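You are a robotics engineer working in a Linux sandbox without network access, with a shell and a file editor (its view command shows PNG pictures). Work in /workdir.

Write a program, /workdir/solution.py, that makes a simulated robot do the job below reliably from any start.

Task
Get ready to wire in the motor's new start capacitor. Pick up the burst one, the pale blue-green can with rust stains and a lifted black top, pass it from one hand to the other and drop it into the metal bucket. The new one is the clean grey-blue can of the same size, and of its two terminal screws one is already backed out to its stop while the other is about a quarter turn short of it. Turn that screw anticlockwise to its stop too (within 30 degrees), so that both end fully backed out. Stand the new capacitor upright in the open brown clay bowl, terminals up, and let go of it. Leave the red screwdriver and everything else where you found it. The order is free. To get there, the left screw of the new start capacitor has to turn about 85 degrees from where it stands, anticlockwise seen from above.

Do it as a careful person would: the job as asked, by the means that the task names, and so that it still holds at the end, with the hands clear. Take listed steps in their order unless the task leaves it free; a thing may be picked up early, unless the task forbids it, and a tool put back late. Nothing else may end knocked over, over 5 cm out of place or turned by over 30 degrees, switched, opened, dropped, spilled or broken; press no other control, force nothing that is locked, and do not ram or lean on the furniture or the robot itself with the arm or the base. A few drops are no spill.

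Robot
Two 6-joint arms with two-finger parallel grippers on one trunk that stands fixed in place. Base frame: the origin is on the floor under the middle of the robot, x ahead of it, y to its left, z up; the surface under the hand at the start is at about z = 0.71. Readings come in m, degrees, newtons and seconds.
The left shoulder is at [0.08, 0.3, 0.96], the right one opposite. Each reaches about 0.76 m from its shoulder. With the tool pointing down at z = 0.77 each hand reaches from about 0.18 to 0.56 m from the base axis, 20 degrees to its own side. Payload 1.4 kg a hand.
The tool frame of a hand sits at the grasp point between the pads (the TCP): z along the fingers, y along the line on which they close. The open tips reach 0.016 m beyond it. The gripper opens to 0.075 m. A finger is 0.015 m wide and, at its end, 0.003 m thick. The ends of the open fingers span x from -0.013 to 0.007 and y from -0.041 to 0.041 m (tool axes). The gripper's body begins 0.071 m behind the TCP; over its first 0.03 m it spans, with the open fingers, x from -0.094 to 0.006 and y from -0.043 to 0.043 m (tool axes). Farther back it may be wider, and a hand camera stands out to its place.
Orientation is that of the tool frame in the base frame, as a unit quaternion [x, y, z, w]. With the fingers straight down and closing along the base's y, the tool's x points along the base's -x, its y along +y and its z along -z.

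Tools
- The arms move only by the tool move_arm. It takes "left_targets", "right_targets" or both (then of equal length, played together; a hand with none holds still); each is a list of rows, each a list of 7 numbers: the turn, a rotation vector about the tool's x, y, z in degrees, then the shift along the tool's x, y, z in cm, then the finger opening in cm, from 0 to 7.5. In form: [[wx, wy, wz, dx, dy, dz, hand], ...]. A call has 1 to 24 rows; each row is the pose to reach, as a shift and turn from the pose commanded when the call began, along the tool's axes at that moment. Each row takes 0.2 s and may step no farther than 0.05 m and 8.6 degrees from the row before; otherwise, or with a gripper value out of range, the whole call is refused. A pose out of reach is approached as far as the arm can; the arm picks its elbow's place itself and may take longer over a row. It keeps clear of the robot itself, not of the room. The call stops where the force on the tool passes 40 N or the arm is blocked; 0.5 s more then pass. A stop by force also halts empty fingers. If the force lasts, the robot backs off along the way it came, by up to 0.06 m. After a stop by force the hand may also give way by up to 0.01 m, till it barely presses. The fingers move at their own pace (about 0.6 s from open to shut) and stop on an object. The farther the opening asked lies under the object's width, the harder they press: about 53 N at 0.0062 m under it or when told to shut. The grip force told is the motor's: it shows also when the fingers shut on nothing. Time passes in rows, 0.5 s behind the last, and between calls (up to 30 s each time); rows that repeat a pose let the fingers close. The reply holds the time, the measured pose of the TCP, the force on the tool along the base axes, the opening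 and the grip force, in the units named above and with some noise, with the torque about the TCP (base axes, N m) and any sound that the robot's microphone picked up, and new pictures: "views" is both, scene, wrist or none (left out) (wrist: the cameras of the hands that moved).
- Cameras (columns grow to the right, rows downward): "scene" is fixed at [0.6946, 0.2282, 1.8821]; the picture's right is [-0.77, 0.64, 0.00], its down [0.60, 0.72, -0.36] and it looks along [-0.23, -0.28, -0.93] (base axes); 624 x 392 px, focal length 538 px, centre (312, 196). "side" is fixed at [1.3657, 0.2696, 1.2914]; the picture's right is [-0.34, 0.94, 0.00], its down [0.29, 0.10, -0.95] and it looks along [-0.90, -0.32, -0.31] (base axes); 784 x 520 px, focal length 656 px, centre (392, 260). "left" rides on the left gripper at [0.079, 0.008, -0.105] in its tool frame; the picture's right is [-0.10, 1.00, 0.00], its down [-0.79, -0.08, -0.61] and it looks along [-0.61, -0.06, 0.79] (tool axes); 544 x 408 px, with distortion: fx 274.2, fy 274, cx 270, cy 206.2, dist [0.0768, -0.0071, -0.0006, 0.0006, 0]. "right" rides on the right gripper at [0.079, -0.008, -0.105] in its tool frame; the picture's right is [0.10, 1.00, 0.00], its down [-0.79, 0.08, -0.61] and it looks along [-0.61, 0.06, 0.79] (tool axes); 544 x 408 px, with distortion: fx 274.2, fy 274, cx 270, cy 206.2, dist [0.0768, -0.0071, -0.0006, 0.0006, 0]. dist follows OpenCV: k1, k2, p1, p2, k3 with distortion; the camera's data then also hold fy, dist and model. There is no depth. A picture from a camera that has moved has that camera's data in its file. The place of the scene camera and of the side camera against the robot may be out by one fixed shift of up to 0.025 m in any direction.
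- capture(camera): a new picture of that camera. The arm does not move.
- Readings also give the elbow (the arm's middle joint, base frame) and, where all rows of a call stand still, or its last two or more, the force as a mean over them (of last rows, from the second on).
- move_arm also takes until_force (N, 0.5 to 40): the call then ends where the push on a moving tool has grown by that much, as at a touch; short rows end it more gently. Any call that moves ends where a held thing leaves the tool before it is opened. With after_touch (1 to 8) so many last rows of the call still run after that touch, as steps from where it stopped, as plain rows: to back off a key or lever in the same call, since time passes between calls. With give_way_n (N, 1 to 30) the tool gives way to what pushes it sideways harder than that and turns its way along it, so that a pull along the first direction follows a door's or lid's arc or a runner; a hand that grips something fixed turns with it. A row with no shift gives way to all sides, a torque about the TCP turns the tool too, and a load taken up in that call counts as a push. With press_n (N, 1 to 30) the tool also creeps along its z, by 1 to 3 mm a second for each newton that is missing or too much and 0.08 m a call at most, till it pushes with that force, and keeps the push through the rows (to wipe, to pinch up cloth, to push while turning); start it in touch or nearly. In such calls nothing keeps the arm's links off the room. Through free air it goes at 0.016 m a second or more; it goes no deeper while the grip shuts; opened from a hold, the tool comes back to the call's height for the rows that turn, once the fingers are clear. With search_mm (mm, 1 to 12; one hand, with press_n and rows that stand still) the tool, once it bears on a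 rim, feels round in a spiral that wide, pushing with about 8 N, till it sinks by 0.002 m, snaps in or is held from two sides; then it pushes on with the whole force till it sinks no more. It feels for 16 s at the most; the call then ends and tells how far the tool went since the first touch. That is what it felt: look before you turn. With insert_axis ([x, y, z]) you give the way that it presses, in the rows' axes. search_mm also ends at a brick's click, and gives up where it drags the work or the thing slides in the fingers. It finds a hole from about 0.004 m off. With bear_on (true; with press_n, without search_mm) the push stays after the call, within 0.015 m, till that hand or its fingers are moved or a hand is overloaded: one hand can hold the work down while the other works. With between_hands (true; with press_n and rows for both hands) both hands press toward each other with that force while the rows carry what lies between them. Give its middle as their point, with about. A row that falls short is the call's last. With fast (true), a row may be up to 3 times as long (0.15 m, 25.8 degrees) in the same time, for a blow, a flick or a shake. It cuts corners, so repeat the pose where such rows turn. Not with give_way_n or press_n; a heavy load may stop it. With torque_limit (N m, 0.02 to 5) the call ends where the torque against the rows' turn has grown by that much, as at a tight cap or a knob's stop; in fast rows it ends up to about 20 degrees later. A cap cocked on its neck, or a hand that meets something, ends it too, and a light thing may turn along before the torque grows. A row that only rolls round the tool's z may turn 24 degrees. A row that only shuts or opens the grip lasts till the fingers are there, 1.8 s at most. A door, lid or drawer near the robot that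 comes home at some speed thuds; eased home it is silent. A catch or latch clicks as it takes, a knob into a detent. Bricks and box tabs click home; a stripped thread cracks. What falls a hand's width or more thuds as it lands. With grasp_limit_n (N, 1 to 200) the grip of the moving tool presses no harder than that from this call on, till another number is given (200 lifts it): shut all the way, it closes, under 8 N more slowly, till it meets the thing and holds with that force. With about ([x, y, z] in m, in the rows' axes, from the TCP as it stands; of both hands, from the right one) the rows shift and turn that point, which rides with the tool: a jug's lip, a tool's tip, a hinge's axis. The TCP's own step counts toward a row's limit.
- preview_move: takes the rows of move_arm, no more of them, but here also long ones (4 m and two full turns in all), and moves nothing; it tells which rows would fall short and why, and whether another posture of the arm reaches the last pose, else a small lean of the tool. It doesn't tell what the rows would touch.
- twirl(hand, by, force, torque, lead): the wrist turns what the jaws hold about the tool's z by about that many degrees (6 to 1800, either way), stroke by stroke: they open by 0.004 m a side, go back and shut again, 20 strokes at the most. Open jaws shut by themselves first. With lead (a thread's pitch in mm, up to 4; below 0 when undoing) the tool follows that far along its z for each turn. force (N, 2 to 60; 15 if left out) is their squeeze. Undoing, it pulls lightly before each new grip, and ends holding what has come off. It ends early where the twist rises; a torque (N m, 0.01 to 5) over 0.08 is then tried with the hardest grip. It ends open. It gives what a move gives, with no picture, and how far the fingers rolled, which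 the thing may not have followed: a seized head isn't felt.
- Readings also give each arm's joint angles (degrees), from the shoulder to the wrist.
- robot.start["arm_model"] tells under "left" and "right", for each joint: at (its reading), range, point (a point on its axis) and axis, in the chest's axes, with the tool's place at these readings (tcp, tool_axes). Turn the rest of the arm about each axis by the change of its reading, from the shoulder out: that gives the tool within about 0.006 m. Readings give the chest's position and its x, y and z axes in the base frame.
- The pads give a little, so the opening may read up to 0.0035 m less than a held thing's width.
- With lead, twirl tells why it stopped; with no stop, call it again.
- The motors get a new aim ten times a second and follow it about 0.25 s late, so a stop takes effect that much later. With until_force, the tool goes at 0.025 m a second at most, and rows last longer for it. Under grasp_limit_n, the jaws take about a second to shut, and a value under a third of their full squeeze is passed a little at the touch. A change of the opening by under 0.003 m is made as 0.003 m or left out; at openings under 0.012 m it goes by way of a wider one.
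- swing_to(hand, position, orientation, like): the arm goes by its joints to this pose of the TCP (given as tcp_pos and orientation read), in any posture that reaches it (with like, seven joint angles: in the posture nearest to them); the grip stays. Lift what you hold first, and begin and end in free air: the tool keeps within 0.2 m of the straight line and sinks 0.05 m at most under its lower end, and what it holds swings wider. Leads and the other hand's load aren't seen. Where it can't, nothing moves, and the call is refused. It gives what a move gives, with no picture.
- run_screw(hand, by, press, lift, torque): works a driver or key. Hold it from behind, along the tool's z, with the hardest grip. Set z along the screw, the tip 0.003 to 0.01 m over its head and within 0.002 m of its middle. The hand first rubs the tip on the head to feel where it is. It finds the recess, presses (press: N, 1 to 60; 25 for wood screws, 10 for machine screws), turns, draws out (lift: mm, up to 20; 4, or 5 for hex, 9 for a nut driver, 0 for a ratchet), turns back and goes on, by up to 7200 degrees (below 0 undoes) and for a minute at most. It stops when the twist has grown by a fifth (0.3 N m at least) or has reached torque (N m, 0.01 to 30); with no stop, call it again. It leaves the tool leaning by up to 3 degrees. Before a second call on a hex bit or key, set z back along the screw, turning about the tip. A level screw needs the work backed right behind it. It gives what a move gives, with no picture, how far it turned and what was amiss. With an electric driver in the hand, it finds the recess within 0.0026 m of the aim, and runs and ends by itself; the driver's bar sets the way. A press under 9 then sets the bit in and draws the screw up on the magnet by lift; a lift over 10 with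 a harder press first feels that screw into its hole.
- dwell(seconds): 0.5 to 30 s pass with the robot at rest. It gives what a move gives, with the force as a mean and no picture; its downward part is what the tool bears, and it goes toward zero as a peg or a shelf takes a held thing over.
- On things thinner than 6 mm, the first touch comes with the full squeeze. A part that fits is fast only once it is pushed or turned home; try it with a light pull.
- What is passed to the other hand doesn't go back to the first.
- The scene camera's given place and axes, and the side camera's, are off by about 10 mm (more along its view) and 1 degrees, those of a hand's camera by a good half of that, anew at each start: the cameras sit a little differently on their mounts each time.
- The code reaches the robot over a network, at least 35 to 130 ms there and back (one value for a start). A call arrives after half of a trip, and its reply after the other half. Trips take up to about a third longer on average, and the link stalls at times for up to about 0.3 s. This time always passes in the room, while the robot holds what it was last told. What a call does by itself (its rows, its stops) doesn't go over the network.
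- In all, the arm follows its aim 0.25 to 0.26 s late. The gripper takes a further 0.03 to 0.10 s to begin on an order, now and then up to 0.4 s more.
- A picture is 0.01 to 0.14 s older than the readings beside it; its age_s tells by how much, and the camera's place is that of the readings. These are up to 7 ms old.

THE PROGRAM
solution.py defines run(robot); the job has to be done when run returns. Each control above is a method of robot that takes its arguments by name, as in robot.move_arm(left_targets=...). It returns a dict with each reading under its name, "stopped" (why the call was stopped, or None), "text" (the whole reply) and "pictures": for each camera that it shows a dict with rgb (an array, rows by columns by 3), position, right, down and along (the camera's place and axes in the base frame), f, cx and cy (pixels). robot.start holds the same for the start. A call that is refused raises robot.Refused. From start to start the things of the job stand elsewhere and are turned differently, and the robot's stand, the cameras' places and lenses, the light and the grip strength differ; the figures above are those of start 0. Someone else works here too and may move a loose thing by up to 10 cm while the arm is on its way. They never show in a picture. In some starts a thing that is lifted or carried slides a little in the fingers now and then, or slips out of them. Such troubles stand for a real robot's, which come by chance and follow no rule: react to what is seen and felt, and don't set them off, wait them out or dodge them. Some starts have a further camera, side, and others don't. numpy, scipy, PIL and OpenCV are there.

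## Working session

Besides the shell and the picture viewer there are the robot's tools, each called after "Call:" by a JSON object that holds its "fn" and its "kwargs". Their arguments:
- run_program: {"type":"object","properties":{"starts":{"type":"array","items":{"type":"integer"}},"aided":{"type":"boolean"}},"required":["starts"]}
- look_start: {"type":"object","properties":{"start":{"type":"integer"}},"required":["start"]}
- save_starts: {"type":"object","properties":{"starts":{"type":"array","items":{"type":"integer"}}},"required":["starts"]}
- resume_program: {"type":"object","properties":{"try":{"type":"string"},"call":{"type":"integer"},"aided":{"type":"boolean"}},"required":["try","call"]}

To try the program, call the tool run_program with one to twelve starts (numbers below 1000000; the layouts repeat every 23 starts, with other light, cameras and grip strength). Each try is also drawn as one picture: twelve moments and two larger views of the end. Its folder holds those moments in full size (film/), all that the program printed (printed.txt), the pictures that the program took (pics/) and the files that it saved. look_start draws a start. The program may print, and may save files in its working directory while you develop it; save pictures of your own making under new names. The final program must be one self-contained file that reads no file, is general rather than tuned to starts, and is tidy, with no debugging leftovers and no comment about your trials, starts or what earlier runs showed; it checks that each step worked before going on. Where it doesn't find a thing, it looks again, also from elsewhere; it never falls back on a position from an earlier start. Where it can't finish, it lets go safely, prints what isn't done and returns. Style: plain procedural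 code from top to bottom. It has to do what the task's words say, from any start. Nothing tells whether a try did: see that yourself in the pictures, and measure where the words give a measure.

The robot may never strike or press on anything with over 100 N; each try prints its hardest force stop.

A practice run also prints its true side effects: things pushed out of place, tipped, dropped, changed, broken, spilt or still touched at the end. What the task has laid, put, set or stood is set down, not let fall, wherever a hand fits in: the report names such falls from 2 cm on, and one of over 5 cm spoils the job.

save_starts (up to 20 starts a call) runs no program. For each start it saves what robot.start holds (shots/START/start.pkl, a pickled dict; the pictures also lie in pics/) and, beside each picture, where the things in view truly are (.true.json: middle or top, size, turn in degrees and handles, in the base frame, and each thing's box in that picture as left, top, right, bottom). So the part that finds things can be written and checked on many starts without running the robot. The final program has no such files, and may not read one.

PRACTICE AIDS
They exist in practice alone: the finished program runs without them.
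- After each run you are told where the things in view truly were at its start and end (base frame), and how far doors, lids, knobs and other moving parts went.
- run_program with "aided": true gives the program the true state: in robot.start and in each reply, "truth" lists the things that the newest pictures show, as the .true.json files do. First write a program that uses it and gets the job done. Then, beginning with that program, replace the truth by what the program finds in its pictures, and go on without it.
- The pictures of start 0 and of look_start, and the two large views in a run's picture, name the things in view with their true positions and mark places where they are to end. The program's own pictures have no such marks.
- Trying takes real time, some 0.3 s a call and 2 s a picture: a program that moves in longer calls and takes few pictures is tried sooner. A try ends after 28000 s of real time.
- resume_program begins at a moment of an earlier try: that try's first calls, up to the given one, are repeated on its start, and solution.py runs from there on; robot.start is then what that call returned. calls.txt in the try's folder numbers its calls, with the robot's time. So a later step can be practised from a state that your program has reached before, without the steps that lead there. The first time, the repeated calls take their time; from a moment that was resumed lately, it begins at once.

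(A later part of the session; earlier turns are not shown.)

Call:
{"fn": "run_program", "kwargs": {"starts": [2018,2031,4001,4002,4003,4004,4005,4006,4007,4008,4009,4010]}}

```text
start 2018: the program ran to its end; ended at 250 s after 169 calls; force stops 0; side effects: none; picture: runs/035_start2018/film.png
truly, at the start (base frame, m): burst start capacitor middle [0.561, -0.24, 0.735], turned -90.0 degrees; metal bucket middle [0.612, 0.209, 0.84], turned -41.0 degrees; new start capacitor middle [0.579, -0.1, 0.735], turned -90.0 degrees; clay bowl middle [0.818, -0.227, 0.748], turned 56.0 degrees; red screwdriver middle [0.552, -0.447, 0.723], turned -90.0 degrees; metal bucket handle middle [0.551, 0.139, 0.945], turned to 93.0 degrees (shut 93.0, open -93.0)
truly, at the end (base frame, m): burst start capacitor middle [0.63, 0.15, 0.739], turned 109.0 degrees; metal bucket middle [0.615, 0.209, 0.84], turned -41.0 degrees; new start capacitor middle [0.817, -0.223, 0.776], turned -85.0 degrees; clay bowl middle [0.818, -0.227, 0.748], turned 56.0 degrees; red screwdriver middle [0.552, -0.447, 0.723], turned -90.0 degrees
truly, parts that move: metal bucket handle turns from 93 (shut) to -93 (open) degrees: 93 at the start, 93 to 93 on the way, 93 at the end; right screw of the new start capacitor turns from 0 (shut) to 1200 (open) degrees: 1200 at the start, 1200 to 1200 on the way, 1200 at the end; left screw of the new start capacitor turns from 0 (shut) to 1200 (open) degrees: 1110 at the start, 1109.5 to 1200 on the way, 1200 at the end; blue reset button slides from 0 (shut) to 6 (open) mm: -0 at the start, -0 to -0 on the way, -0 at the end; green start button slides from 0 (shut) to 6 (open) mm: -0 at the start, -0 to -0 on the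 way, -0 at the end; red stop button slides from 0 (shut) to 6 (open) mm: -0 at the start, -0 to -0 on the way, -0 at the end; meter dial turns from 0 (shut) to 135 (open) degrees: 0 at the start, 0 to 0 on the way, 0 at the end
Done: the burst capacitor is in the bucket
Done: the new capacitor's left screw is backed out
Done: the new capacitor stands in the bowl

start 2031: the program ran to its end; ended at 279 s after 216 calls; force stops 1, the hardest at 40 N; side effects: cap new is still touched; picture: runs/035_start2031/film.png
truly, at the start (base frame, m): burst start capacitor middle [0.511, -0.19, 0.735], turned -90.0 degrees; metal bucket middle [0.605, 0.174, 0.84], turned 22.0 degrees; new start capacitor middle [0.529, -0.05, 0.735], turned -90.0 degrees; clay bowl middle [0.7, -0.213, 0.748], turned 18.0 degrees; red screwdriver middle [0.502, -0.397, 0.723], turned -90.0 degrees; right screw of the new start capacitor middle [0.583, -0.059, 0.737], turned to 1200.0 degrees (shut 0.0, open 1200.0); metal bucket handle middle [0.64, 0.088, 0.945], turned to 93.0 degrees (shut 93.0, open -93.0)
truly, at the end (base frame, m): burst start capacitor middle [0.624, 0.133, 0.739], turned 88.0 degrees; metal bucket middle [0.608, 0.174, 0.84], turned 22.0 degrees; new start capacitor middle [0.616, -0.073, 0.759], turned -94.0 degrees; clay bowl middle [0.7, -0.213, 0.748], turned 18.0 degrees; metal bucket handle middle [0.643, 0.088, 0.945], turned to 93.0 degrees (shut 93.0, open -93.0); red screwdriver middle [0.502, -0.397, 0.723], turned -90.0 degrees; black test lead middle [1.032, -0.007, 0.715]; red test lead middle [1.032, -0.173, 0.715]
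truly, parts that move: right screw of the new start capacitor turns from 0 (shut) to 1200 (open) degrees: 1200 at the start, 1200 to 1200 on the way, 1200 at the end; metal bucket handle turns from 93 (shut) to -93 (open) degrees: 93 at the start, 93 to 93 on the way, 93 at the end
Done: the burst capacitor is in the bucket
turn_screw: the can isn't where it was
turn_screw: stopped in row 7 (right hand): the force on the tool passed its limit at 40 N (the readings are from after the stop); the commanded pose is now the measured one
turn_screw: there is no free spot for the new can
turn_screw: there is no free spot for the new can
turn_screw: there is no free spot for the new can
turn_screw: there is no free spot for the new can
turn_screw: there is no free spot for the new can
turn_screw: there is no free spot for the new can
turn_screw: there is no free spot for the new can
turn_screw: there is no free spot for the new can
turn_screw: there is no free spot for the new can
turn_screw: there is no free spot for the new can
turn_screw: there is no free spot for the new can
turn_screw: there is no free spot for the new can
turn_screw: there is no free spot for the new can
NOT done: the new capacitor's left screw is backed out
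put_down: there is no free spot for the new can
put_down: there is no free spot for the new can
put_down: there is no free spot for the new can
stand_new_can: there is no free spot for the new can
stand_new_can: there is no free spot for the new can
stand_new_can: there is no free spot for the new can
stand_new_can: there is no free spot for the new can
stand_new_can: there is no free spot for the new can
stand_new_can: there is no free spot for the new can
stand_new_can: there is no free spot for the new can
stand_new_can: there is no free spot for the new can
stand_new_can: there is no free spot for the new can
stand_new_can: there is no free spot for the new can
stand_new_can: there is no free spot for the new can
stand_new_can: there is no free spot for the new can
stand_new_can: there is no free spot for the new can
stand_new_can: there is no free spot for the new can
stand_new_can: there is no free spot for the new can
NOT done: the new capacitor stands in the bowl
put_down: there is no free spot for the new can
put_down: there is no free spot for the new can
put_down: there is no free spot for the new can
put_down: there is no free spot for the new can
put_down: there is no free spot for the new can
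put_down: there is no free spot for the new can

start 4001: the program ran to its end; ended at 307 s after 201 calls; force stops 0; side effects: none; picture: runs/035_start4001/film.png
truly, at the start (base frame, m): burst start capacitor middle [0.561, -0.19, 0.735], turned -90.0 degrees; metal bucket middle [0.569, 0.337, 0.84], turned -28.0 degrees; new start capacitor middle [0.579, -0.05, 0.735], turned -90.0 degrees; clay bowl middle [0.785, -0.061, 0.748], turned 27.0 degrees; red screwdriver middle [0.552, -0.397, 0.723], turned -90.0 degrees; metal bucket handle middle [0.525, 0.256, 0.945], turned to 93.0 degrees (shut 93.0, open -93.0)
truly, at the end (base frame, m): burst start capacitor middle [0.554, 0.396, 0.739], turned 97.0 degrees; metal bucket middle [0.569, 0.337, 0.84], turned -28.0 degrees; new start capacitor middle [0.774, -0.057, 0.776], turned -69.0 degrees; clay bowl middle [0.785, -0.061, 0.748], turned 27.0 degrees; red screwdriver middle [0.552, -0.397, 0.723], turned -90.0 degrees; metal bucket handle middle [0.525, 0.256, 0.945], turned to 93.0 degrees (shut 93.0, open -93.0)
truly, parts that move: metal bucket handle turns from 93 (shut) to -93 (open) degrees: 93 at the start, 93 to 93 on the way, 93 at the end; right screw of the new start capacitor turns from 0 (shut) to 1200 (open) degrees: 1200 at the start, 1200 to 1200 on the way, 1200 at the end; left screw of the new start capacitor turns from 0 (shut) to 1200 (open) degrees: 1110 at the start, 1109.5 to 1200 on the way, 1200 at the end
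bin_burst_can: the can isn't where it was
Done: the burst capacitor is in the bucket
turn_screw: stopped in row 4 (right hand): the held thing left the tool; the commanded pose is now the measured one
Done: the new capacitor's left screw is backed out
Done: the new capacitor stands in the bowl

start 4002: the program ran to its end; ended at 251 s after 167 calls; force stops 0; side effects: none; picture: runs/035_start4002/film.png
truly, at the start (base frame, m): burst start capacitor middle [0.511, -0.24, 0.735], turned -90.0 degrees; metal bucket middle [0.538, 0.163, 0.84], turned 149.0 degrees; new start capacitor middle [0.529, -0.1, 0.735], turned -90.0 degrees; clay bowl middle [0.769, -0.229, 0.748], turned 94.0 degrees; red screwdriver middle [0.502, -0.447, 0.723], turned -90.0 degrees; metal bucket handle middle [0.586, 0.242, 0.945], turned to 93.0 degrees (shut 93.0, open -93.0)
truly, at the end (base frame, m): burst start capacitor middle [0.55, 0.108, 0.739], turned 98.0 degrees; metal bucket middle [0.542, 0.163, 0.84], turned 149.0 degrees; left screw of the new start capacitor middle [0.768, -0.223, 0.829], turned to 1200.0 degrees (shut 0.0, open 1200.0); new start capacitor middle [0.771, -0.232, 0.776], turned -84.0 degrees; clay bowl middle [0.769, -0.229, 0.748], turned 94.0 degrees; red screwdriver middle [0.502, -0.447, 0.723], turned -90.0 degrees; metal bucket handle middle [0.589, 0.243, 0.945], turned to 93.0 degrees (shut 93.0, open -93.0)
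truly, parts that move: metal bucket handle turns from 93 (shut) to -93 (open) degrees: 93 at the start, 93 to 93 on the way, 93 at the end; green start button slides from 0 (shut) to 6 (open) mm: -0 at the start, -0 to -0 on the way, -0 at the end; right screw of the new start capacitor turns from 0 (shut) to 1200 (open) degrees: 1200 at the start, 1200 to 1200 on the way, 1200 at the end; left screw of the new start capacitor turns from 0 (shut) to 1200 (open) degrees: 1110 at the start, 1109.8 to 1200 on the way, 1200 at the end; blue reset button slides from 0 (shut) to 6 (open) mm: -0 at the start, -0 to -0 on the way, -0 at the end
Done: the burst capacitor is in the bucket
Done: the new capacitor's left screw is backed out
Done: the new capacitor stands in the bowl

start 4003: the program ran to its end; ended at 253 s after 168 calls; force stops 0; side effects: none; picture: runs/035_start4003/film.png
truly, at the start (base frame, m): burst start capacitor middle [0.511, -0.19, 0.735], turned -90.0 degrees; metal bucket middle [0.654, 0.366, 0.841], turned 28.0 degrees; left screw of the new start capacitor middle [0.583, -0.04, 0.737], turned to 1110.0 degrees (shut 0.0, open 1200.0); new start capacitor middle [0.529, -0.05, 0.735], turned -90.0 degrees; clay bowl middle [0.775, -0.154, 0.748], turned -62.0 degrees; red screwdriver middle [0.502, -0.397, 0.723], turned -90.0 degrees; metal bucket handle middle [0.697, 0.284, 0.946], turned to 93.0 degrees (shut 93.0, open -93.0); right screw of the new start capacitor middle [0.583, -0.059, 0.737], turned to 1200.0 degrees (shut 0.0, open 1200.0)
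truly, at the end (base frame, m): burst start capacitor middle [0.694, 0.349, 0.739], turned 109.0 degrees; metal bucket middle [0.658, 0.368, 0.841], turned 28.0 degrees; new start capacitor middle [0.776, -0.151, 0.776], turned -84.0 degrees; clay bowl middle [0.775, -0.154, 0.748], turned -62.0 degrees; red screwdriver middle [0.502, -0.397, 0.723], turned -90.0 degrees
truly, parts that move: left screw of the new start capacitor turns from 0 (shut) to 1200 (open) degrees: 1110 at the start, 1109.9 to 1200 on the way, 1200 at the end; metal bucket handle turns from 93 (shut) to -93 (open) degrees: 93 at the start, 93 to 93 on the way, 93 at the end; right screw of the new start capacitor turns from 0 (shut) to 1200 (open) degrees: 1200 at the start, 1200 to 1200 on the way, 1200 at the end
Done: the burst capacitor is in the bucket
Done: the new capacitor's left screw is backed out
Done: the new capacitor stands in the bowl

start 4004: the program ran to its end; ended at 390 s after 251 calls; force stops 0; side effects: none; picture: runs/035_start4004/film.png
truly, at the start (base frame, m): burst start capacitor middle [0.511, -0.14, 0.735], turned -90.0 degrees; metal bucket middle [0.567, 0.432, 0.84], turned -130.0 degrees; new start capacitor middle [0.529, 0.0, 0.735], turned -90.0 degrees; clay bowl middle [0.77, -0.095, 0.748], turned 135.0 degrees; red screwdriver middle [0.502, -0.347, 0.723], turned -90.0 degrees; metal bucket handle middle [0.496, 0.492, 0.945], turned to 93.0 degrees (shut 93.0, open -93.0); left screw of the burst start capacitor middle [0.567, -0.13, 0.736], turned to 300.0 degrees (shut 0.0, open 1200.0); right screw of the new start capacitor middle [0.583, -0.009, 0.737], turned to 1200.0 degrees (shut 0.0, open 1200.0)
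truly, at the end (base frame, m): burst start capacitor middle [0.58, 0.438, 0.739], turned -79.0 degrees; metal bucket middle [0.567, 0.432, 0.84], turned -130.0 degrees; new start capacitor middle [0.396, -0.196, 0.735], turned -66.0 degrees; clay bowl middle [0.796, -0.001, 0.748], turned 136.0 degrees; metal bucket handle middle [0.496, 0.492, 0.945], turned to 93.0 degrees (shut 93.0, open -93.0); red screwdriver middle [0.502, -0.347, 0.723], turned -90.0 degrees
truly, parts that move: metal bucket handle turns from 93 (shut) to -93 (open) degrees: 93 at the start, 93 to 93 on the way, 93 at the end; left screw of the burst start capacitor turns from 0 (shut) to 1200 (open) degrees: 300 at the start, 300 to 300 on the way, 300 at the end; right screw of the new start capacitor turns from 0 (shut) to 1200 (open) degrees: 1200 at the start, 1200 to 1200 on the way, 1200 at the end; blue reset button slides from 0 (shut) to 6 (open) mm: -0 at the start, -0 to -0 on the way, -0 at the end; green start button slides from 0 (shut) to 6 (open) mm: -0 at the start, -0 to -0 on the way, -0 at the end; left screw of the new start capacitor turns from 0 (shut) to 1200 (open) degrees: 1110 at the start, 1109.4 to 1200 on the way, 1199.9 at the end
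get_ready: the bowl was moved
Done: the burst capacitor is in the bucket
Done: the new capacitor's left screw is backed out
stand_new_can: the bowl is out of reach
stand_new_can: the bowl is out of reach
stand_new_can: the bowl is out of reach
stand_new_can: the bowl is out of reach
stand_new_can: the bowl is out of reach
stand_new_can: the bowl is out of reach
stand_new_can: the bowl is out of reach
stand_new_can: the bowl is out of reach
stand_new_can: the bowl is out of reach
stand_new_can: the bowl is out of reach
stand_new_can: the bowl is out of reach
stand_new_can: the bowl is out of reach
stand_new_can: the bowl is out of reach
stand_new_can: the bowl is out of reach
stand_new_can: the bowl is out of reach
NOT done: the new capacitor stands in the bowl

start 4005: the program ran to its end; ended at 284 s after 179 calls; force stops 0; side effects: none; picture: runs/035_start4005/film.png
truly, at the start (base frame, m): burst start capacitor middle [0.511, -0.24, 0.735], turned -90.0 degrees; metal bucket middle [0.46, 0.212, 0.84], turned -154.0 degrees; new start capacitor middle [0.529, -0.1, 0.735], turned -90.0 degrees; clay bowl middle [0.732, -0.254, 0.748], turned -147.0 degrees; metal bucket handle middle [0.419, 0.295, 0.945], turned to 93.0 degrees (shut 93.0, open -93.0); red screwdriver middle [0.502, -0.447, 0.723], turned -90.0 degrees
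truly, at the end (base frame, m): burst start capacitor middle [0.495, 0.21, 0.739], turned -88.0 degrees; metal bucket middle [0.461, 0.212, 0.84], turned -154.0 degrees; left screw of the new start capacitor middle [0.732, -0.247, 0.829], turned to 1199.9 degrees (shut 0.0, open 1200.0); new start capacitor middle [0.735, -0.256, 0.776], turned -86.0 degrees; clay bowl middle [0.732, -0.254, 0.748], turned -147.0 degrees; red screwdriver middle [0.502, -0.447, 0.723], turned -90.0 degrees; metal bucket handle middle [0.42, 0.295, 0.945], turned to 93.0 degrees (shut 93.0, open -93.0)
truly, parts that move: metal bucket handle turns from 93 (shut) to -93 (open) degrees: 93 at the start, 93 to 93 on the way, 93 at the end; blue reset button slides from 0 (shut) to 6 (open) mm: -0 at the start, -0 to -0 on the way, -0 at the end; green start button slides from 0 (shut) to 6 (open) mm: -0 at the start, -0 to -0 on the way, -0 at the end; red stop button slides from 0 (shut) to 6 (open) mm: -0 at the start, -0 to -0 on the way, -0 at the end; left screw of the burst start capacitor turns from 0 (shut) to 1200 (open) degrees: 300 at the start, 300 to 300 on the way, 300 at the end; right screw of the burst start capacitor turns from 0 (shut) to 1200 (open) degrees: 300 at the start, 300 to 300 on the way, 300 at the end; right screw of the new start capacitor turns from 0 (shut) to 1200 (open) degrees: 1200 at the start, 1200 to 1200 on the way, 1200 at the end; left screw of the new start capacitor turns from 0 (shut) to 1200 (open) degrees: 1110 at the start, 1109.8 to 1200 on the way, 1199.9 at the end
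bin_burst_can: the can isn't where it was
Done: the burst capacitor is in the bucket
Done: the new capacitor's left screw is backed out
Done: the new capacitor stands in the bowl

start 4006: the program ran to its end; ended at 438 s after 295 calls; force stops 1, the hardest at 40 N; side effects: none; picture: runs/035_start4006/film.png
truly, at the start (base frame, m): burst start capacitor middle [0.511, -0.14, 0.735], turned -90.0 degrees; metal bucket middle [0.473, 0.268, 0.84], turned 68.0 degrees; new start capacitor middle [0.529, 0.0, 0.735], turned -90.0 degrees; clay bowl middle [0.735, -0.14, 0.748], turned 171.0 degrees; metal bucket handle middle [0.559, 0.234, 0.945], turned to 93.0 degrees (shut 93.0, open -93.0); red screwdriver middle [0.502, -0.347, 0.723], turned -90.0 degrees; right screw of the new start capacitor middle [0.583, -0.009, 0.737], turned to 1200.0 degrees (shut 0.0, open 1200.0)
truly, at the end (base frame, m): burst start capacitor middle [0.474, 0.294, 0.739], turned -105.0 degrees; metal bucket middle [0.474, 0.268, 0.84], turned 68.0 degrees; new start capacitor middle [0.735, -0.135, 0.776], turned -24.0 degrees; clay bowl middle [0.735, -0.14, 0.748], turned 171.0 degrees; red screwdriver middle [0.502, -0.347, 0.723], turned -90.0 degrees; metal bucket handle middle [0.56, 0.234, 0.945], turned to 93.0 degrees (shut 93.0, open -93.0)
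truly, parts that move: metal bucket handle turns from 93 (shut) to -93 (open) degrees: 93 at the start, 93 to 93 on the way, 93 at the end; right screw of the new start capacitor turns from 0 (shut) to 1200 (open) degrees: 1200 at the start, 1200 to 1200 on the way, 1200 at the end; left screw of the new start capacitor turns from 0 (shut) to 1200 (open) degrees: 1110 at the start, 1109.7 to 1200 on the way, 1200 at the end; blue reset button slides from 0 (shut) to 6 (open) mm: -0 at the start, -0 to -0 on the way, -0 at the end; green start button slides from 0 (shut) to 6 (open) mm: -0 at the start, -0 to -0 on the way, -0 at the end; red stop button slides from 0 (shut) to 6 (open) mm: -0 at the start, -0 to -0 on the way, -0 at the end
Done: the burst capacitor is in the bucket
turn_screw: the can isn't where it was
turn_screw: stopped in row 1 (right hand): the force on the tool passed its limit at 40 N (the readings are from after the stop); the commanded pose is now the measured one
Done: the new capacitor's left screw is backed out
stand_new_can: stopped in row 4 (right hand): the held thing left the tool; the commanded pose is now the measured one
Done: the new capacitor stands in the bowl

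start 4007: the program ran to its end; ended at 263 s after 181 calls; force stops 0; side effects: none; picture: runs/035_start4007/film.png
truly, at the start (base frame, m): burst start capacitor middle [0.511, -0.24, 0.735], turned -90.0 degrees; metal bucket middle [0.702, 0.129, 0.84], turned 161.0 degrees; new start capacitor middle [0.529, -0.1, 0.735], turned -90.0 degrees; clay bowl middle [0.726, -0.142, 0.748], turned 19.0 degrees; red screwdriver middle [0.502, -0.447, 0.723], turned -90.0 degrees; metal bucket handle middle [0.732, 0.217, 0.945], turned to 93.0 degrees (shut 93.0, open -93.0)
truly, at the end (base frame, m): burst start capacitor middle [0.716, 0.161, 0.739], turned -64.0 degrees; metal bucket middle [0.704, 0.13, 0.84], turned 161.0 degrees; new start capacitor middle [0.73, -0.152, 0.776], turned -95.0 degrees; clay bowl middle [0.726, -0.142, 0.748], turned 19.0 degrees; red screwdriver middle [0.502, -0.447, 0.723], turned -90.0 degrees
truly, parts that move: metal bucket handle turns from 93 (shut) to -93 (open) degrees: 93 at the start, 93 to 93 on the way, 93 at the end; right screw of the new start capacitor turns from 0 (shut) to 1200 (open) degrees: 1200 at the start, 1200 to 1200 on the way, 1200 at the end; left screw of the burst start capacitor turns from 0 (shut) to 1200 (open) degrees: 300 at the start, 300 to 300 on the way, 300 at the end; right screw of the burst start capacitor turns from 0 (shut) to 1200 (open) degrees: 300 at the start, 300 to 300 on the way, 300 at the end; left screw of the new start capacitor turns from 0 (shut) to 1200 (open) degrees: 1110 at the start, 1110 to 1200 on the way, 1200 at the end
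bin_burst_can: the can isn't where it was
Done: the burst capacitor is in the bucket
Done: the new capacitor's left screw is backed out
Done: the new capacitor stands in the bowl

start 4008: the program ran to its end; ended at 258 s after 169 calls; force stops 0; side effects: none; picture: runs/035_start4008/film.png
truly, at the start (base frame, m): burst start capacitor middle [0.511, -0.24, 0.735], turned -90.0 degrees; metal bucket middle [0.6, 0.248, 0.84], turned 112.0 degrees; new start capacitor middle [0.529, -0.1, 0.735], turned -90.0 degrees; clay bowl middle [0.725, -0.048, 0.748], turned 139.0 degrees; red screwdriver middle [0.502, -0.447, 0.723], turned -90.0 degrees; metal bucket handle middle [0.686, 0.282, 0.945], turned to 93.0 degrees (shut 93.0, open -93.0)
truly, at the end (base frame, m): burst start capacitor middle [0.636, 0.245, 0.739], turned -78.0 degrees; metal bucket middle [0.602, 0.249, 0.84], turned 112.0 degrees; new start capacitor middle [0.725, -0.048, 0.776], turned -70.0 degrees; clay bowl middle [0.725, -0.048, 0.748], turned 139.0 degrees; red screwdriver middle [0.502, -0.447, 0.723], turned -90.0 degrees
truly, parts that move: metal bucket handle turns from 93 (shut) to -93 (open) degrees: 93 at the start, 93 to 93 on the way, 93 at the end; right screw of the new start capacitor turns from 0 (shut) to 1200 (open) degrees: 1200 at the start, 1200 to 1200 on the way, 1200 at the end; left screw of the new start capacitor turns from 0 (shut) to 1200 (open) degrees: 1110 at the start, 1110 to 1200 on the way, 1200 at the end
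Done: the burst capacitor is in the bucket
Done: the new capacitor's left screw is backed out
Done: the new capacitor stands in the bowl

start 4009: the program ran to its end; ended at 266 s after 166 calls; force stops 0; side effects: none; picture: runs/035_start4009/film.png
truly, at the start (base frame, m): burst start capacitor middle [0.511, -0.19, 0.735], turned -90.0 degrees; metal bucket middle [0.605, 0.174, 0.84], turned 22.0 degrees; new start capacitor middle [0.529, -0.05, 0.735], turned -90.0 degrees; clay bowl middle [0.7, -0.213, 0.748], turned 18.0 degrees; red screwdriver middle [0.502, -0.397, 0.723], turned -90.0 degrees; right screw of the new start capacitor middle [0.583, -0.059, 0.737], turned to 1200.0 degrees (shut 0.0, open 1200.0); metal bucket handle middle [0.64, 0.088, 0.945], turned to 93.0 degrees (shut 93.0, open -93.0)
truly, at the end (base frame, m): burst start capacitor middle [0.623, 0.132, 0.739], turned 93.0 degrees; metal bucket middle [0.607, 0.174, 0.84], turned 22.0 degrees; left screw of the new start capacitor middle [0.703, -0.205, 0.829], turned to 1200.0 degrees (shut 0.0, open 1200.0); new start capacitor middle [0.707, -0.214, 0.776], turned -82.0 degrees; clay bowl middle [0.7, -0.213, 0.748], turned 18.0 degrees; red screwdriver middle [0.502, -0.397, 0.723], turned -90.0 degrees; right screw of the new start capacitor middle [0.706, -0.223, 0.829], turned to 1200.0 degrees (shut 0.0, open 1200.0)
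truly, parts that move: right screw of the new start capacitor turns from 0 (shut) to 1200 (open) degrees: 1200 at the start, 1200 to 1200 on the way, 1200 at the end; metal bucket handle turns from 93 (shut) to -93 (open) degrees: 93 at the start, 93 to 93 on the way, 93 at the end; left screw of the new start capacitor turns from 0 (shut) to 1200 (open) degrees: 1110 at the start, 1109.8 to 1200 on the way, 1200 at the end; blue reset button slides from 0 (shut) to 6 (open) mm: -0 at the start, -0 to -0 on the way, -0 at the end; green start button slides from 0 (shut) to 6 (open) mm: -0 at the start, -0 to -0 on the way, -0 at the end; red stop button slides from 0 (shut) to 6 (open) mm: -0 at the start, -0 to -0 on the way, -0 at the end
Done: the burst capacitor is in the bucket
Done: the new capacitor's left screw is backed out
Done: the new capacitor stands in the bowl

start 4010: the program ran to its end; ended at 254 s after 165 calls; force stops 0; side effects: none; picture: runs/035_start4010/film.png
truly, at the start (base frame, m): burst start capacitor middle [0.511, -0.19, 0.735], turned -90.0 degrees; metal bucket middle [0.585, 0.342, 0.84], turned 155.0 degrees; new start capacitor middle [0.529, -0.05, 0.735], turned -90.0 degrees; clay bowl middle [0.755, -0.16, 0.748], turned 144.0 degrees; red screwdriver middle [0.502, -0.397, 0.723], turned -90.0 degrees; metal bucket handle middle [0.624, 0.426, 0.945], turned to 93.0 degrees (shut 93.0, open -93.0)
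truly, at the end (base frame, m): burst start capacitor middle [0.541, 0.303, 0.739], turned -122.0 degrees; metal bucket middle [0.586, 0.342, 0.84], turned 155.0 degrees; new start capacitor middle [0.757, -0.163, 0.776], turned -78.0 degrees; clay bowl middle [0.755, -0.16, 0.748], turned 144.0 degrees; red screwdriver middle [0.502, -0.397, 0.723], turned -90.0 degrees; metal bucket handle middle [0.625, 0.426, 0.945], turned to 93.0 degrees (shut 93.0, open -93.0)
truly, parts that move: metal bucket handle turns from 93 (shut) to -93 (open) degrees: 93 at the start, 93 to 93 on the way, 93 at the end; right screw of the new start capacitor turns from 0 (shut) to 1200 (open) degrees: 1200 at the start, 1200 to 1200 on the way, 1200 at the end; left screw of the new start capacitor turns from 0 (shut) to 1200 (open) degrees: 1110 at the start, 1109.8 to 1200 on the way, 1200 at the end; green start button slides from 0 (shut) to 6 (open) mm: -0 at the start, -0 to -0 on the way, -0 at the end; blue reset button slides from 0 (shut) to 6 (open) mm: -0 at the start, -0 to -0 on the way, -0 at the end
Done: the burst capacitor is in the bucket
Done: the new capacitor's left screw is backed out
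Done: the new capacitor stands in the bowl
```

```bash
cd /workdir; for r in 2031 4006; do echo == $r; f=runs/035_start$r/trace.txt; a=$(grep -n "^Done: the burst" $f | head -1 | cut -d: -f1); n=$(grep -n "force on the tool" $f | head -1 | cut -d: -f1); sed -n "$a,$((n+8))p" $f | grep -v "set_grip<free" | cut -c1-185; done
```

```text
== 2031
Done: the burst capacitor is in the bucket
  73 t125.4 r travel<succeeds p [ 0.494 -0.061  0.853] err [-2. -2.  2.] [-0.  -0.1  0.3] F [-5.8, -3.7, -0.3] o 0.0751 q [29. 51. 59. 54. 90.  0.]
  view 24 right (call 74)
    outline new [ 0.524 -0.044  0.735] [ 0.5301 -0.0407  0.7431] 1.0
    label 0.9411 66 0.0543
    identify new 0.3417 0.0106 True
    found new [ 0.5302 -0.0402  0.7415] [0.9958 0.0193 0.09  ] [-0.0906  0.0316  0.9954]
  75 t128.3 r set_grip<pick_up p [ 0.494 -0.061  0.853] err [-2. -2.  2.] [-0.  -0.1  0.3] F [-4.2, -1.8, 0.6] o 0.0751 q [29. 51. 59. 54. 90.  0.]
  76 t130.3 r travel<pick_up p [ 0.488 -0.04   0.812] err [-3. -2. -7.] [ 0.3  1.  -0.5] F [5.8, 3.8, -1.7] o 0.0751 q [ 34.  49.  74.  37. 104.  29.]
  view 25 right (call 77)
    track 0.2083 [0.0117 0.0044 0.0082] 0.9898
turn_screw: the can isn't where it was
  79 t133.8 r shift_hand<back_off p [ 0.467 -0.037  0.868] err [ 2.  0. -6.] [-0.1  0.3 -0.3] F [4.7, 2.7, -0.3] o 0.0751 q [ 35.  41.  76.  44. 105.  31.]
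  81 t139.6 r travel<park p [ 0.3   -0.421  0.897] err [ 0. -1. -3.] [ 0.5  0.2 -0. ] F [-1.5, 1.4, -1.0] o 0.0751 q [-26.  12. 111.  58.  90.  -1.]
  82 t143.7 r travel<succeeds p [ 0.502 -0.057  0.856] err [-1. -2.  5.] [ 0.1 -0.3  0. ] F [-5.9, -4.2, -0.5] o 0.0751 q [29. 53. 55. 57. 90.  0.]
  view 26 right (call 83)
    outline new [ 0.5302 -0.0402  0.735 ] [ 0.6311 -0.049   0.7457] 1.0
    label unlike 0.4665
    identify new 0.2949 0.0043 False
    end 144 0.1681
    inked 0 54
  85 t151.3 r travel<succeeds p [ 0.586 -0.068  0.856] err [2. 1. 1.] [-0.2 -0.7 -0. ] F [-9.8, -3.4, -1.6] o 0.0751 q [24. 65. 34. 55. 90.  0.]
  view 27 right (call 86)
    outline new [ 0.6311 -0.049   0.7457] [ 0.6333 -0.0566  0.7476] 0.95
    label few marks 0.7678 0
    identify new 0.3142 -0.0034 False
    end 144 0.2167
    inked 0 363
    found new [ 0.6333 -0.0566  0.7476] [ 0.9781 -0.2015  0.0514] [ 0.2051  0.9756 -0.0787]
  87 t153.9 r set_grip<pick_up p [ 0.586 -0.068  0.856] err [2. 1. 1.] [-0.2 -0.7 -0. ] F [-10.4, -4.0, -1.0] o 0.0751 q [24. 65. 34. 55. 90.  0.]
  89 t160.8 r travel<pick_up p [ 0.558 -0.04   0.791] err [-2.  2.  4.] [-0.1  0.3 -0.3] F [-3.2, -3.1, 2.7] o 0.0751 q [ 36.  51.  88.  -4. 127.  32.]
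  view 28 right (call 90)
    track 0.8167 [-0.0121  0.0043  0.0217] 0.9955
  91 t162.4 r reach<pick_up p [ 0.594 -0.047  0.767] err [-2.  0.  5.] [ 0.3 -0.4  0. ] F [-4.5, -1.4, 3.0] o 0.0751 q [ 33.  59.  80.  -4. 126.  30.]
  92 t163.6 r reach<pick_up p [ 0.596 -0.047  0.761] err [-2.  0.  4.] [ 0.2 -0.3  0.1] F [-4.6, -3.8, 2.1] o 0.0751 q [ 33.  60.  79.  -5. 125.  29.]
  view 29 right (call 93)
    track 0.8739 [-0.0162  0.0044  0.0048] 0.9511
  TEXT stopped in row 7 (right hand): the force on the tool passed its limit at 40 N (the readings are from after the stop); the commanded pose is now the measured one
  94 t165.6 r reach<pick_up p [ 0.608 -0.054  0.764] err [0. 0. 0.] [0. 0. 0.] F [0.2, 0.0, 0.4] o 0.0748 q [ 25.  56.  92. -23. 105.  54.]
turn_screw: stopped in row 7 (right hand): the force on the tool passed its limit at 40 N (the readings are from after the stop); the commanded pose is now the measured one
  96 t169.0 r shift_hand<back_off p [ 0.557 -0.063  0.787] err [ -2.  -2. -10.] [ 1.1  1.2 -0.9] F [4.1, 1.2, -2.1] o 0.0751 q [ 27.  45. 107. -25. 106.  54.]
  98 t175.0 r travel<park p [ 0.302 -0.421  0.9  ] err [ 3. -1.  0.] [ 1.1  0.3 -0.3] F [2.5, -0.4, -1.3] o 0.0751 q [-26.  12. 109.  59.  91.  -1.]
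  99 t178.8 r travel<succeeds p [ 0.587 -0.079  0.849] err [ 0. -2.  5.] [ 0.4 -0.1  0.2] F [0.8, 1.2, 0.7] o 0.0751 q [23. 64. 38. 53. 90.  0.]
  view 30 right (call 100)
== 4006
Done: the burst capacitor is in the bucket
  71 t122.5 r travel<succeeds p [ 0.495 -0.014  0.857] err [ 1. -1.  6.] [-0.3 -0.3  0.1] F [-0.8, -0.8, -0.7] o 0.0749 q [33. 60. 43. 62. 90. -0.]
  view 24 right (call 72)
    outline new [0.52  0.004 0.735] [ 0.5164 -0.0057  0.732 ] 0.975
    label 0.8768 63 0.1017
    identify new 0.3664 0.006 True
    found new [ 0.5167 -0.0049  0.73  ] [ 0.9991  0.0181 -0.0397] [0.0394 0.0135 0.9991]
  73 t125.3 r set_grip<pick_up p [ 0.495 -0.014  0.857] err [ 1. -1.  6.] [-0.2 -0.2  0. ] F [-4.0, -3.4, -0.1] o 0.0749 q [33. 60. 43. 62. 90. -0.]
  74 t127.5 r travel<pick_up p [ 0.477 -0.005  0.813] err [-1. -1. -5.] [ 0.1  1.  -0.4] F [5.6, 3.9, -1.0] o 0.0749 q [ 37.  51.  70.  40. 105.  33.]
  view 25 right (call 75)
    track 0.5 [-0.0227  0.0048 -0.0068] 0.9391
  76 t129.1 r reach<pick_up p [0.494 0.002 0.781] err [-3.  1.  4.] [-0.   0.3  0.1] F [-5.5, -3.4, -0.4] o 0.0749 q [ 37.  57.  66.  37. 105.  33.]
  77 t130.2 r reach<pick_up p [0.499 0.002 0.779] err [-1.  2.  5.] [-0.3  0.   0. ] F [-2.0, -1.5, 0.7] o 0.0749 q [ 37.  58.  66.  36. 105.  32.]
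  78 t131.4 r reach<pick_up p [0.498 0.002 0.778] err [1. 3. 6.] [-0.6 -0.3  0.1] F [1.2, 1.6, 1.2] o 0.0749 q [ 37.  58.  66.  36. 105.  33.]
  79 t132.6 r reach<pick_up p [0.497 0.001 0.776] err [1. 3. 4.] [-0.7 -0.3  0. ] F [0.3, 0.3, 0.6] o 0.0749 q [ 37.  58.  66.  36. 105.  33.]
  view 26 right (call 80)
    track 0.6333 [-0.0281  0.0004 -0.0235] 0.7843
turn_screw: the can isn't where it was
  82 t136.3 r shift_hand<back_off p [ 0.471 -0.002  0.821] err [ 1. -0. -5.] [-0.3  0.4 -0.3] F [4.2, 2.8, -0.3] o 0.0749 q [ 38.  49.  71.  40. 105.  34.]
  84 t142.6 r travel<park p [ 0.3   -0.421  0.899] err [ 0. -1. -1.] [ 0.5 -0.2  0.3] F [3.2, -1.6, -0.1] o 0.0749 q [-26.  12. 110.  58.  90.  -1.]
  85 t146.8 r travel<succeeds p [ 0.489 -0.023  0.855] err [-2. -1.  4.] [-0.2 -0.2 -0. ] F [-6.5, -3.7, 0.0] o 0.0749 q [33. 56. 50. 59. 90.  0.]
  view 27 right (call 86)
    outline new [ 0.5167 -0.0049  0.735 ] [0.4206 0.0142 0.7338] 0.9881
    label unlike 0.3158
    identify new 0.3094 0.0094 False
    end 144 0.5469
    inked 77 378
  87 t149.8 r travel<succeeds p [ 0.397 -0.008  0.845] err [-0. -2. -4.] [-0.2  0.7 -0. ] F [7.3, 4.9, -0.4] o 0.0749 q [41. 40. 81. 45. 90. -0.]
  view 28 right (call 88)
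    outline new [0.4206 0.0142 0.7338] [0.4217 0.0145 0.7306] 0.95
    label few marks 0.7302 0
    identify new 0.3553 0.0019 False
    end 144 0.2383
    inked 376 0
    found new [0.4217 0.0145 0.7306] [ 0.9297 -0.3637 -0.0584] [-0.2046 -0.3781 -0.9029]
  89 t152.7 r set_grip<pick_up p [ 0.397 -0.008  0.845] err [ 0. -2. -5.] [-0.1  0.7 -0. ] F [4.3, 4.6, -1.1] o 0.0659 q [41. 40. 81. 45. 90. -0.]
  90 t155.9 r travel<pick_up p [ 0.393 -0.01   0.822] err [-1.  0. -3.] [ 0.6  0.2 -0.5] F [3.4, 2.8, -0.3] o 0.0659 q [ 35.  32. 104.  23.  88.  58.]
  view 29 right (call 91)
    track 0.9917 [ 0.001   0.0001 -0.005 ] 0.997
  92 t157.4 r reach<pick_up p [ 0.409 -0.002  0.782] err [-3. -2.  2.] [ 0.5 -0.3 -0. ] F [-3.2, -2.0, 1.9] o 0.0659 q [34. 41. 98. 21. 84. 58.]
  93 t158.6 r reach<pick_up p [0.413 0.001 0.779] err [-1. -1.  2.] [-0.  -0.4 -0. ] F [-2.8, -1.1, 0.8] o 0.0659 q [34. 42. 97. 20. 83. 58.]
  view 30 right (call 94)
    track 0.9667 [0.0018 0.001  0.0001] 0.9999
  95 t160.1 r reach<pick_up p [0.422 0.011 0.742] err [-1. -2.  4.] [-0.   0.5 -0.2] F [-3.0, -2.4, 1.1] o 0.0659 q [34. 50. 94. 17. 84. 59.]
  96 t161.3 r reach<pick_up p [0.424 0.015 0.737] err [-0. -1.  4.] [-0.3  0.2 -0. ] F [-2.5, -2.9, 1.7] o 0.0659 q [35. 50. 94. 16. 85. 60.]
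  97 t163.2 r set_grip<close_on p [0.425 0.016 0.738] err [ 1. -0.  4.] [-0.6  0.2 -0. ] F [-2.4, -1.6, 1.7] o 0.049 q [34. 50. 93. 15. 85. 60.]
  98 t164.6 r shift_hand<rise p [0.417 0.009 0.774] err [ -7.  -7. -15.] [2.3 1.1 0.2] F [2.2, 0.2, -4.1] o 0.049 q [35. 45. 92. 25. 85. 60.]
  view 31 right (call 99)
    label unlike 0.379
    held right 0.9342 [ 0.0008 -0.      0.0094] [-0.9859 -0.002   0.167 ] [ 0.0012 -0.      0.0069] [-0.984   0.      0.1782]
  100 t167.6 r travel<lay_down p [ 0.379 -0.184  0.771] err [-4.  3. -8.] [-1.   1.1 -0. ] F [2.4, 2.5, -4.0] o 0.049 q [ 28.  36. 110.  30. 110.  11.]
  101 t169.4 r lower<lay_down p [ 0.383 -0.187  0.758] err [-5.  3. -2.] [-1.   1.  -0.2] F [-2.0, -0.5, -1.1] o 0.049 q [ 28.  37. 111.  26. 112.  10.]
  102 t170.8 r lower<lay_down p [ 0.384 -0.186  0.752] err [-4.  3. -2.] [-1.   0.5 -0. ] F [0.3, 0.4, 0.4] o 0.049 q [ 28.  38. 111.  25. 112.  10.]
  103 t172.2 r lower<lay_down p [ 0.384 -0.187  0.746] err [-3.  4. -1.] [-1.   0.2  0.1] F [-1.6, 0.2, -0.3] o 0.049 q [ 28.  39. 111.  24. 112.  10.]
  104 t173.6 r lower<lay_down p [ 0.385 -0.187  0.744] err [-2.  4.  3.] [-1.1 -0.2  0.2] F [-1.0, 0.1, 2.2] o 0.049 q [ 28.  40. 111.  23. 112.  10.]
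  105 t175.0 r lower<lay_down p [ 0.385 -0.187  0.744] err [-1.  4.  8.] [-1.1 -0.3  0.1] F [-2.9, -1.2, 4.7] o 0.049 q [ 28.  40. 111.  24. 112.  10.]
  106 t176.4 r lower<lay_down p [ 0.386 -0.187  0.742] err [ 0.  4. 12.] [-0.8 -0.3 -0.1] F [-1.6, -0.3, 7.2] o 0.049 q [ 28.  40. 111.  24. 112.  10.]
  107 t177.7 r lower<lay_down p [ 0.387 -0.187  0.739] err [ 4.  4. 16.] [-0.3 -0.7 -0.4] F [-0.3, 1.2, 9.5] o 0.049 q [ 28.  41. 111.  23. 112.  10.]
  108 t179.1 r lower<lay_down p [ 0.387 -0.187  0.739] err [ 8.  4. 21.] [ 0.3 -1.2 -0.8] F [-0.7, 1.0, 13.9] o 0.049 q [ 28.  41. 111.  23. 112.  10.]
  109 t180.5 r lower<lay_down p [ 0.387 -0.187  0.739] err [ 8.  4. 27.] [ 0.7 -1.3 -0.9] F [-3.7, 0.7, 16.2] o 0.049 q [ 28.  41. 111.  23. 113.  10.]
  110 t181.5 r shift_hand<rise p [ 0.387 -0.187  0.739] err [ 8.  4. 16.] [ 0.7 -1.3 -0.9] F [1.3, 2.0, 9.7] o 0.049 q [ 28.  41. 111.  23. 113.  10.]
  TEXT stopped in row 1 (right hand): the force on the tool passed its limit at 40 N (the readings are from after the stop); the commanded pose is now the measured one
  111 t182.4 r set_grip<let_go p [ 0.386 -0.188  0.737] err [0. 0. 0.] [0. 0. 0.] F [0.1, -0.7, 0.3] o 0.0619 q [ 28.  41. 111.  23. 112.  10.]
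turn_screw: stopped in row 1 (right hand): the force on the tool passed its limit at 40 N (the readings are from after the stop); the commanded pose is now the measured one
  113 t185.9 r shift_hand<back_off p [ 0.368 -0.173  0.785] err [-2. -3. -6.] [-0.2  0.6 -0.2] F [0.5, 0.3, -2.1] o 0.0619 q [ 32.  33. 110.  33. 112.  14.]
  115 t191.2 r travel<park p [ 0.299 -0.421  0.893] err [-1. -1. -7.] [0.1 0.7 0.2] F [-0.4, 0.3, -2.3] o 0.0749 q [-26.  12. 111.  57.  90.  -1.]
  view 32 scene (call 116)
    patch [ 0.38  -0.184  0.735] 1.0 0.2919 0.0014
```

```bash
cd /workdir; f=runs/035_start2031/trace.txt;  n=$(grep -n "view 30 right" $f | cut -d: -f1); sed -n "$n,$((n+40))p" $f | grep -v "set_grip<free" | cut -c1-185; python3 dev/sheet.py 035_start2031 3 1.0 26-34
```

```text
  view 30 right (call 100)
    outline new [ 0.6333 -0.0566  0.7349] [ 0.6326 -0.056   0.7468] 1.0
    label few marks 0.6747 0
    identify new 0.3089 -0.0036 False
    end 144 0.2105
    inked 0 294
    found new [ 0.6326 -0.056   0.7468] [ 0.9796 -0.1958  0.0462] [ 0.1972  0.9799 -0.0295]
  101 t181.4 r set_grip<pick_up p [ 0.586 -0.078  0.848] err [-0. -1.  5.] [ 0.3 -0.1  0.1] F [-6.1, -2.4, 0.0] o 0.0751 q [23. 64. 38. 53. 90.  0.]
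  103 t188.1 r travel<pick_up p [ 0.556 -0.043  0.788] err [-2. -2. -0.] [-0.1  0.3 -0.8] F [-2.7, -2.3, 2.1] o 0.0751 q [ 36.  51.  90.  -5. 126.  31.]
  view 31 right (call 104)
    track 0.875 [-0.0119  0.0038  0.0144] 0.9949
  105 t189.4 r reach<pick_up p [ 0.584 -0.042  0.783] err [-1.  1.  4.] [ 0.1 -0.6 -0.4] F [-5.0, -3.6, 2.2] o 0.0751 q [ 34.  58.  74.   8. 125.  35.]
  106 t190.6 r reach<pick_up p [ 0.586 -0.043  0.778] err [-1.  1.  2.] [-0.  -0.5 -0.5] F [-3.3, -2.3, 1.1] o 0.0751 q [ 33.  59.  73.   9. 125.  35.]
  view 32 right (call 107)
    track 0.85 [ 0.0006 -0.0005  0.0051] 0.9858
  108 t192.0 r reach<pick_up p [ 0.621 -0.048  0.763] err [1. 4. 7.] [-0.6 -0.2  0. ] F [-0.5, 0.2, 0.9] o 0.0751 q [ 32.  64.  74. -10. 128.  27.]
  109 t193.2 r reach<pick_up p [ 0.618 -0.052  0.754] err [0. 4. 6.] [-0.8  0.  -0.1] F [-2.4, -1.7, 2.2] o 0.0751 q [ 32.  65.  75. -10. 128.  27.]
  110 t195.2 r set_grip<close_on p [ 0.619 -0.053  0.755] err [1. 4. 7.] [-0.6 -0.2  0.1] F [-0.2, 1.5, 3.0] o 0.049 q [ 32.  65.  75. -10. 128.  27.]
  111 t196.6 r shift_hand<rise p [ 0.607 -0.06   0.777] err [-11.  -4. -26.] [ 0.8  2.7 -2.6] F [4.5, 3.0, -4.4] o 0.049 q [ 32.  60.  76.  -2. 128.  27.]
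  view 33 right (call 112)
    label unlike 0.0
    held right 0.9333 [-0.0013 -0.0064 -0.0017] [-0.5984 -0.2039  0.7748] [-0.0008  0.      0.0022] [-0.5734  0.      0.8193]
    label unlike 0.0
    held right 0.8889 [0.0119 0.0017 0.0014] [-0.3197  0.0134  0.9474] [-0.0008  0.      0.0022] [-0.5734  0.      0.8193]
turn_screw: there is no free spot for the new can
  view 34 right (call 114)
    label unlike 0.0
    held right 0.89 [0.0118 0.0016 0.0015] [-0.3206  0.012   0.9471] [0.0119 0.0017 0.0014] [-0.3197  0.0134  0.9474]
turn_screw: there is no free spot for the new can
  view 35 right (call 116)
    label unlike 0.0
    held right 0.89 [0.0118 0.0016 0.0015] [-0.3204  0.0109  0.9472] [0.0118 0.0016 0.0015] [-0.3206  0.012   0.9471]
turn_screw: there is no free spot for the new can
  view 36 right (call 118)
    label unlike 0.0
    held right 0.89 [0.0119 0.0016 0.0015] [-0.3201  0.0098  0.9473] [0.0118 0.0016 0.0015] [-0.3204  0.0109  0.9472]
turn_screw: there is no free spot for the new can
```

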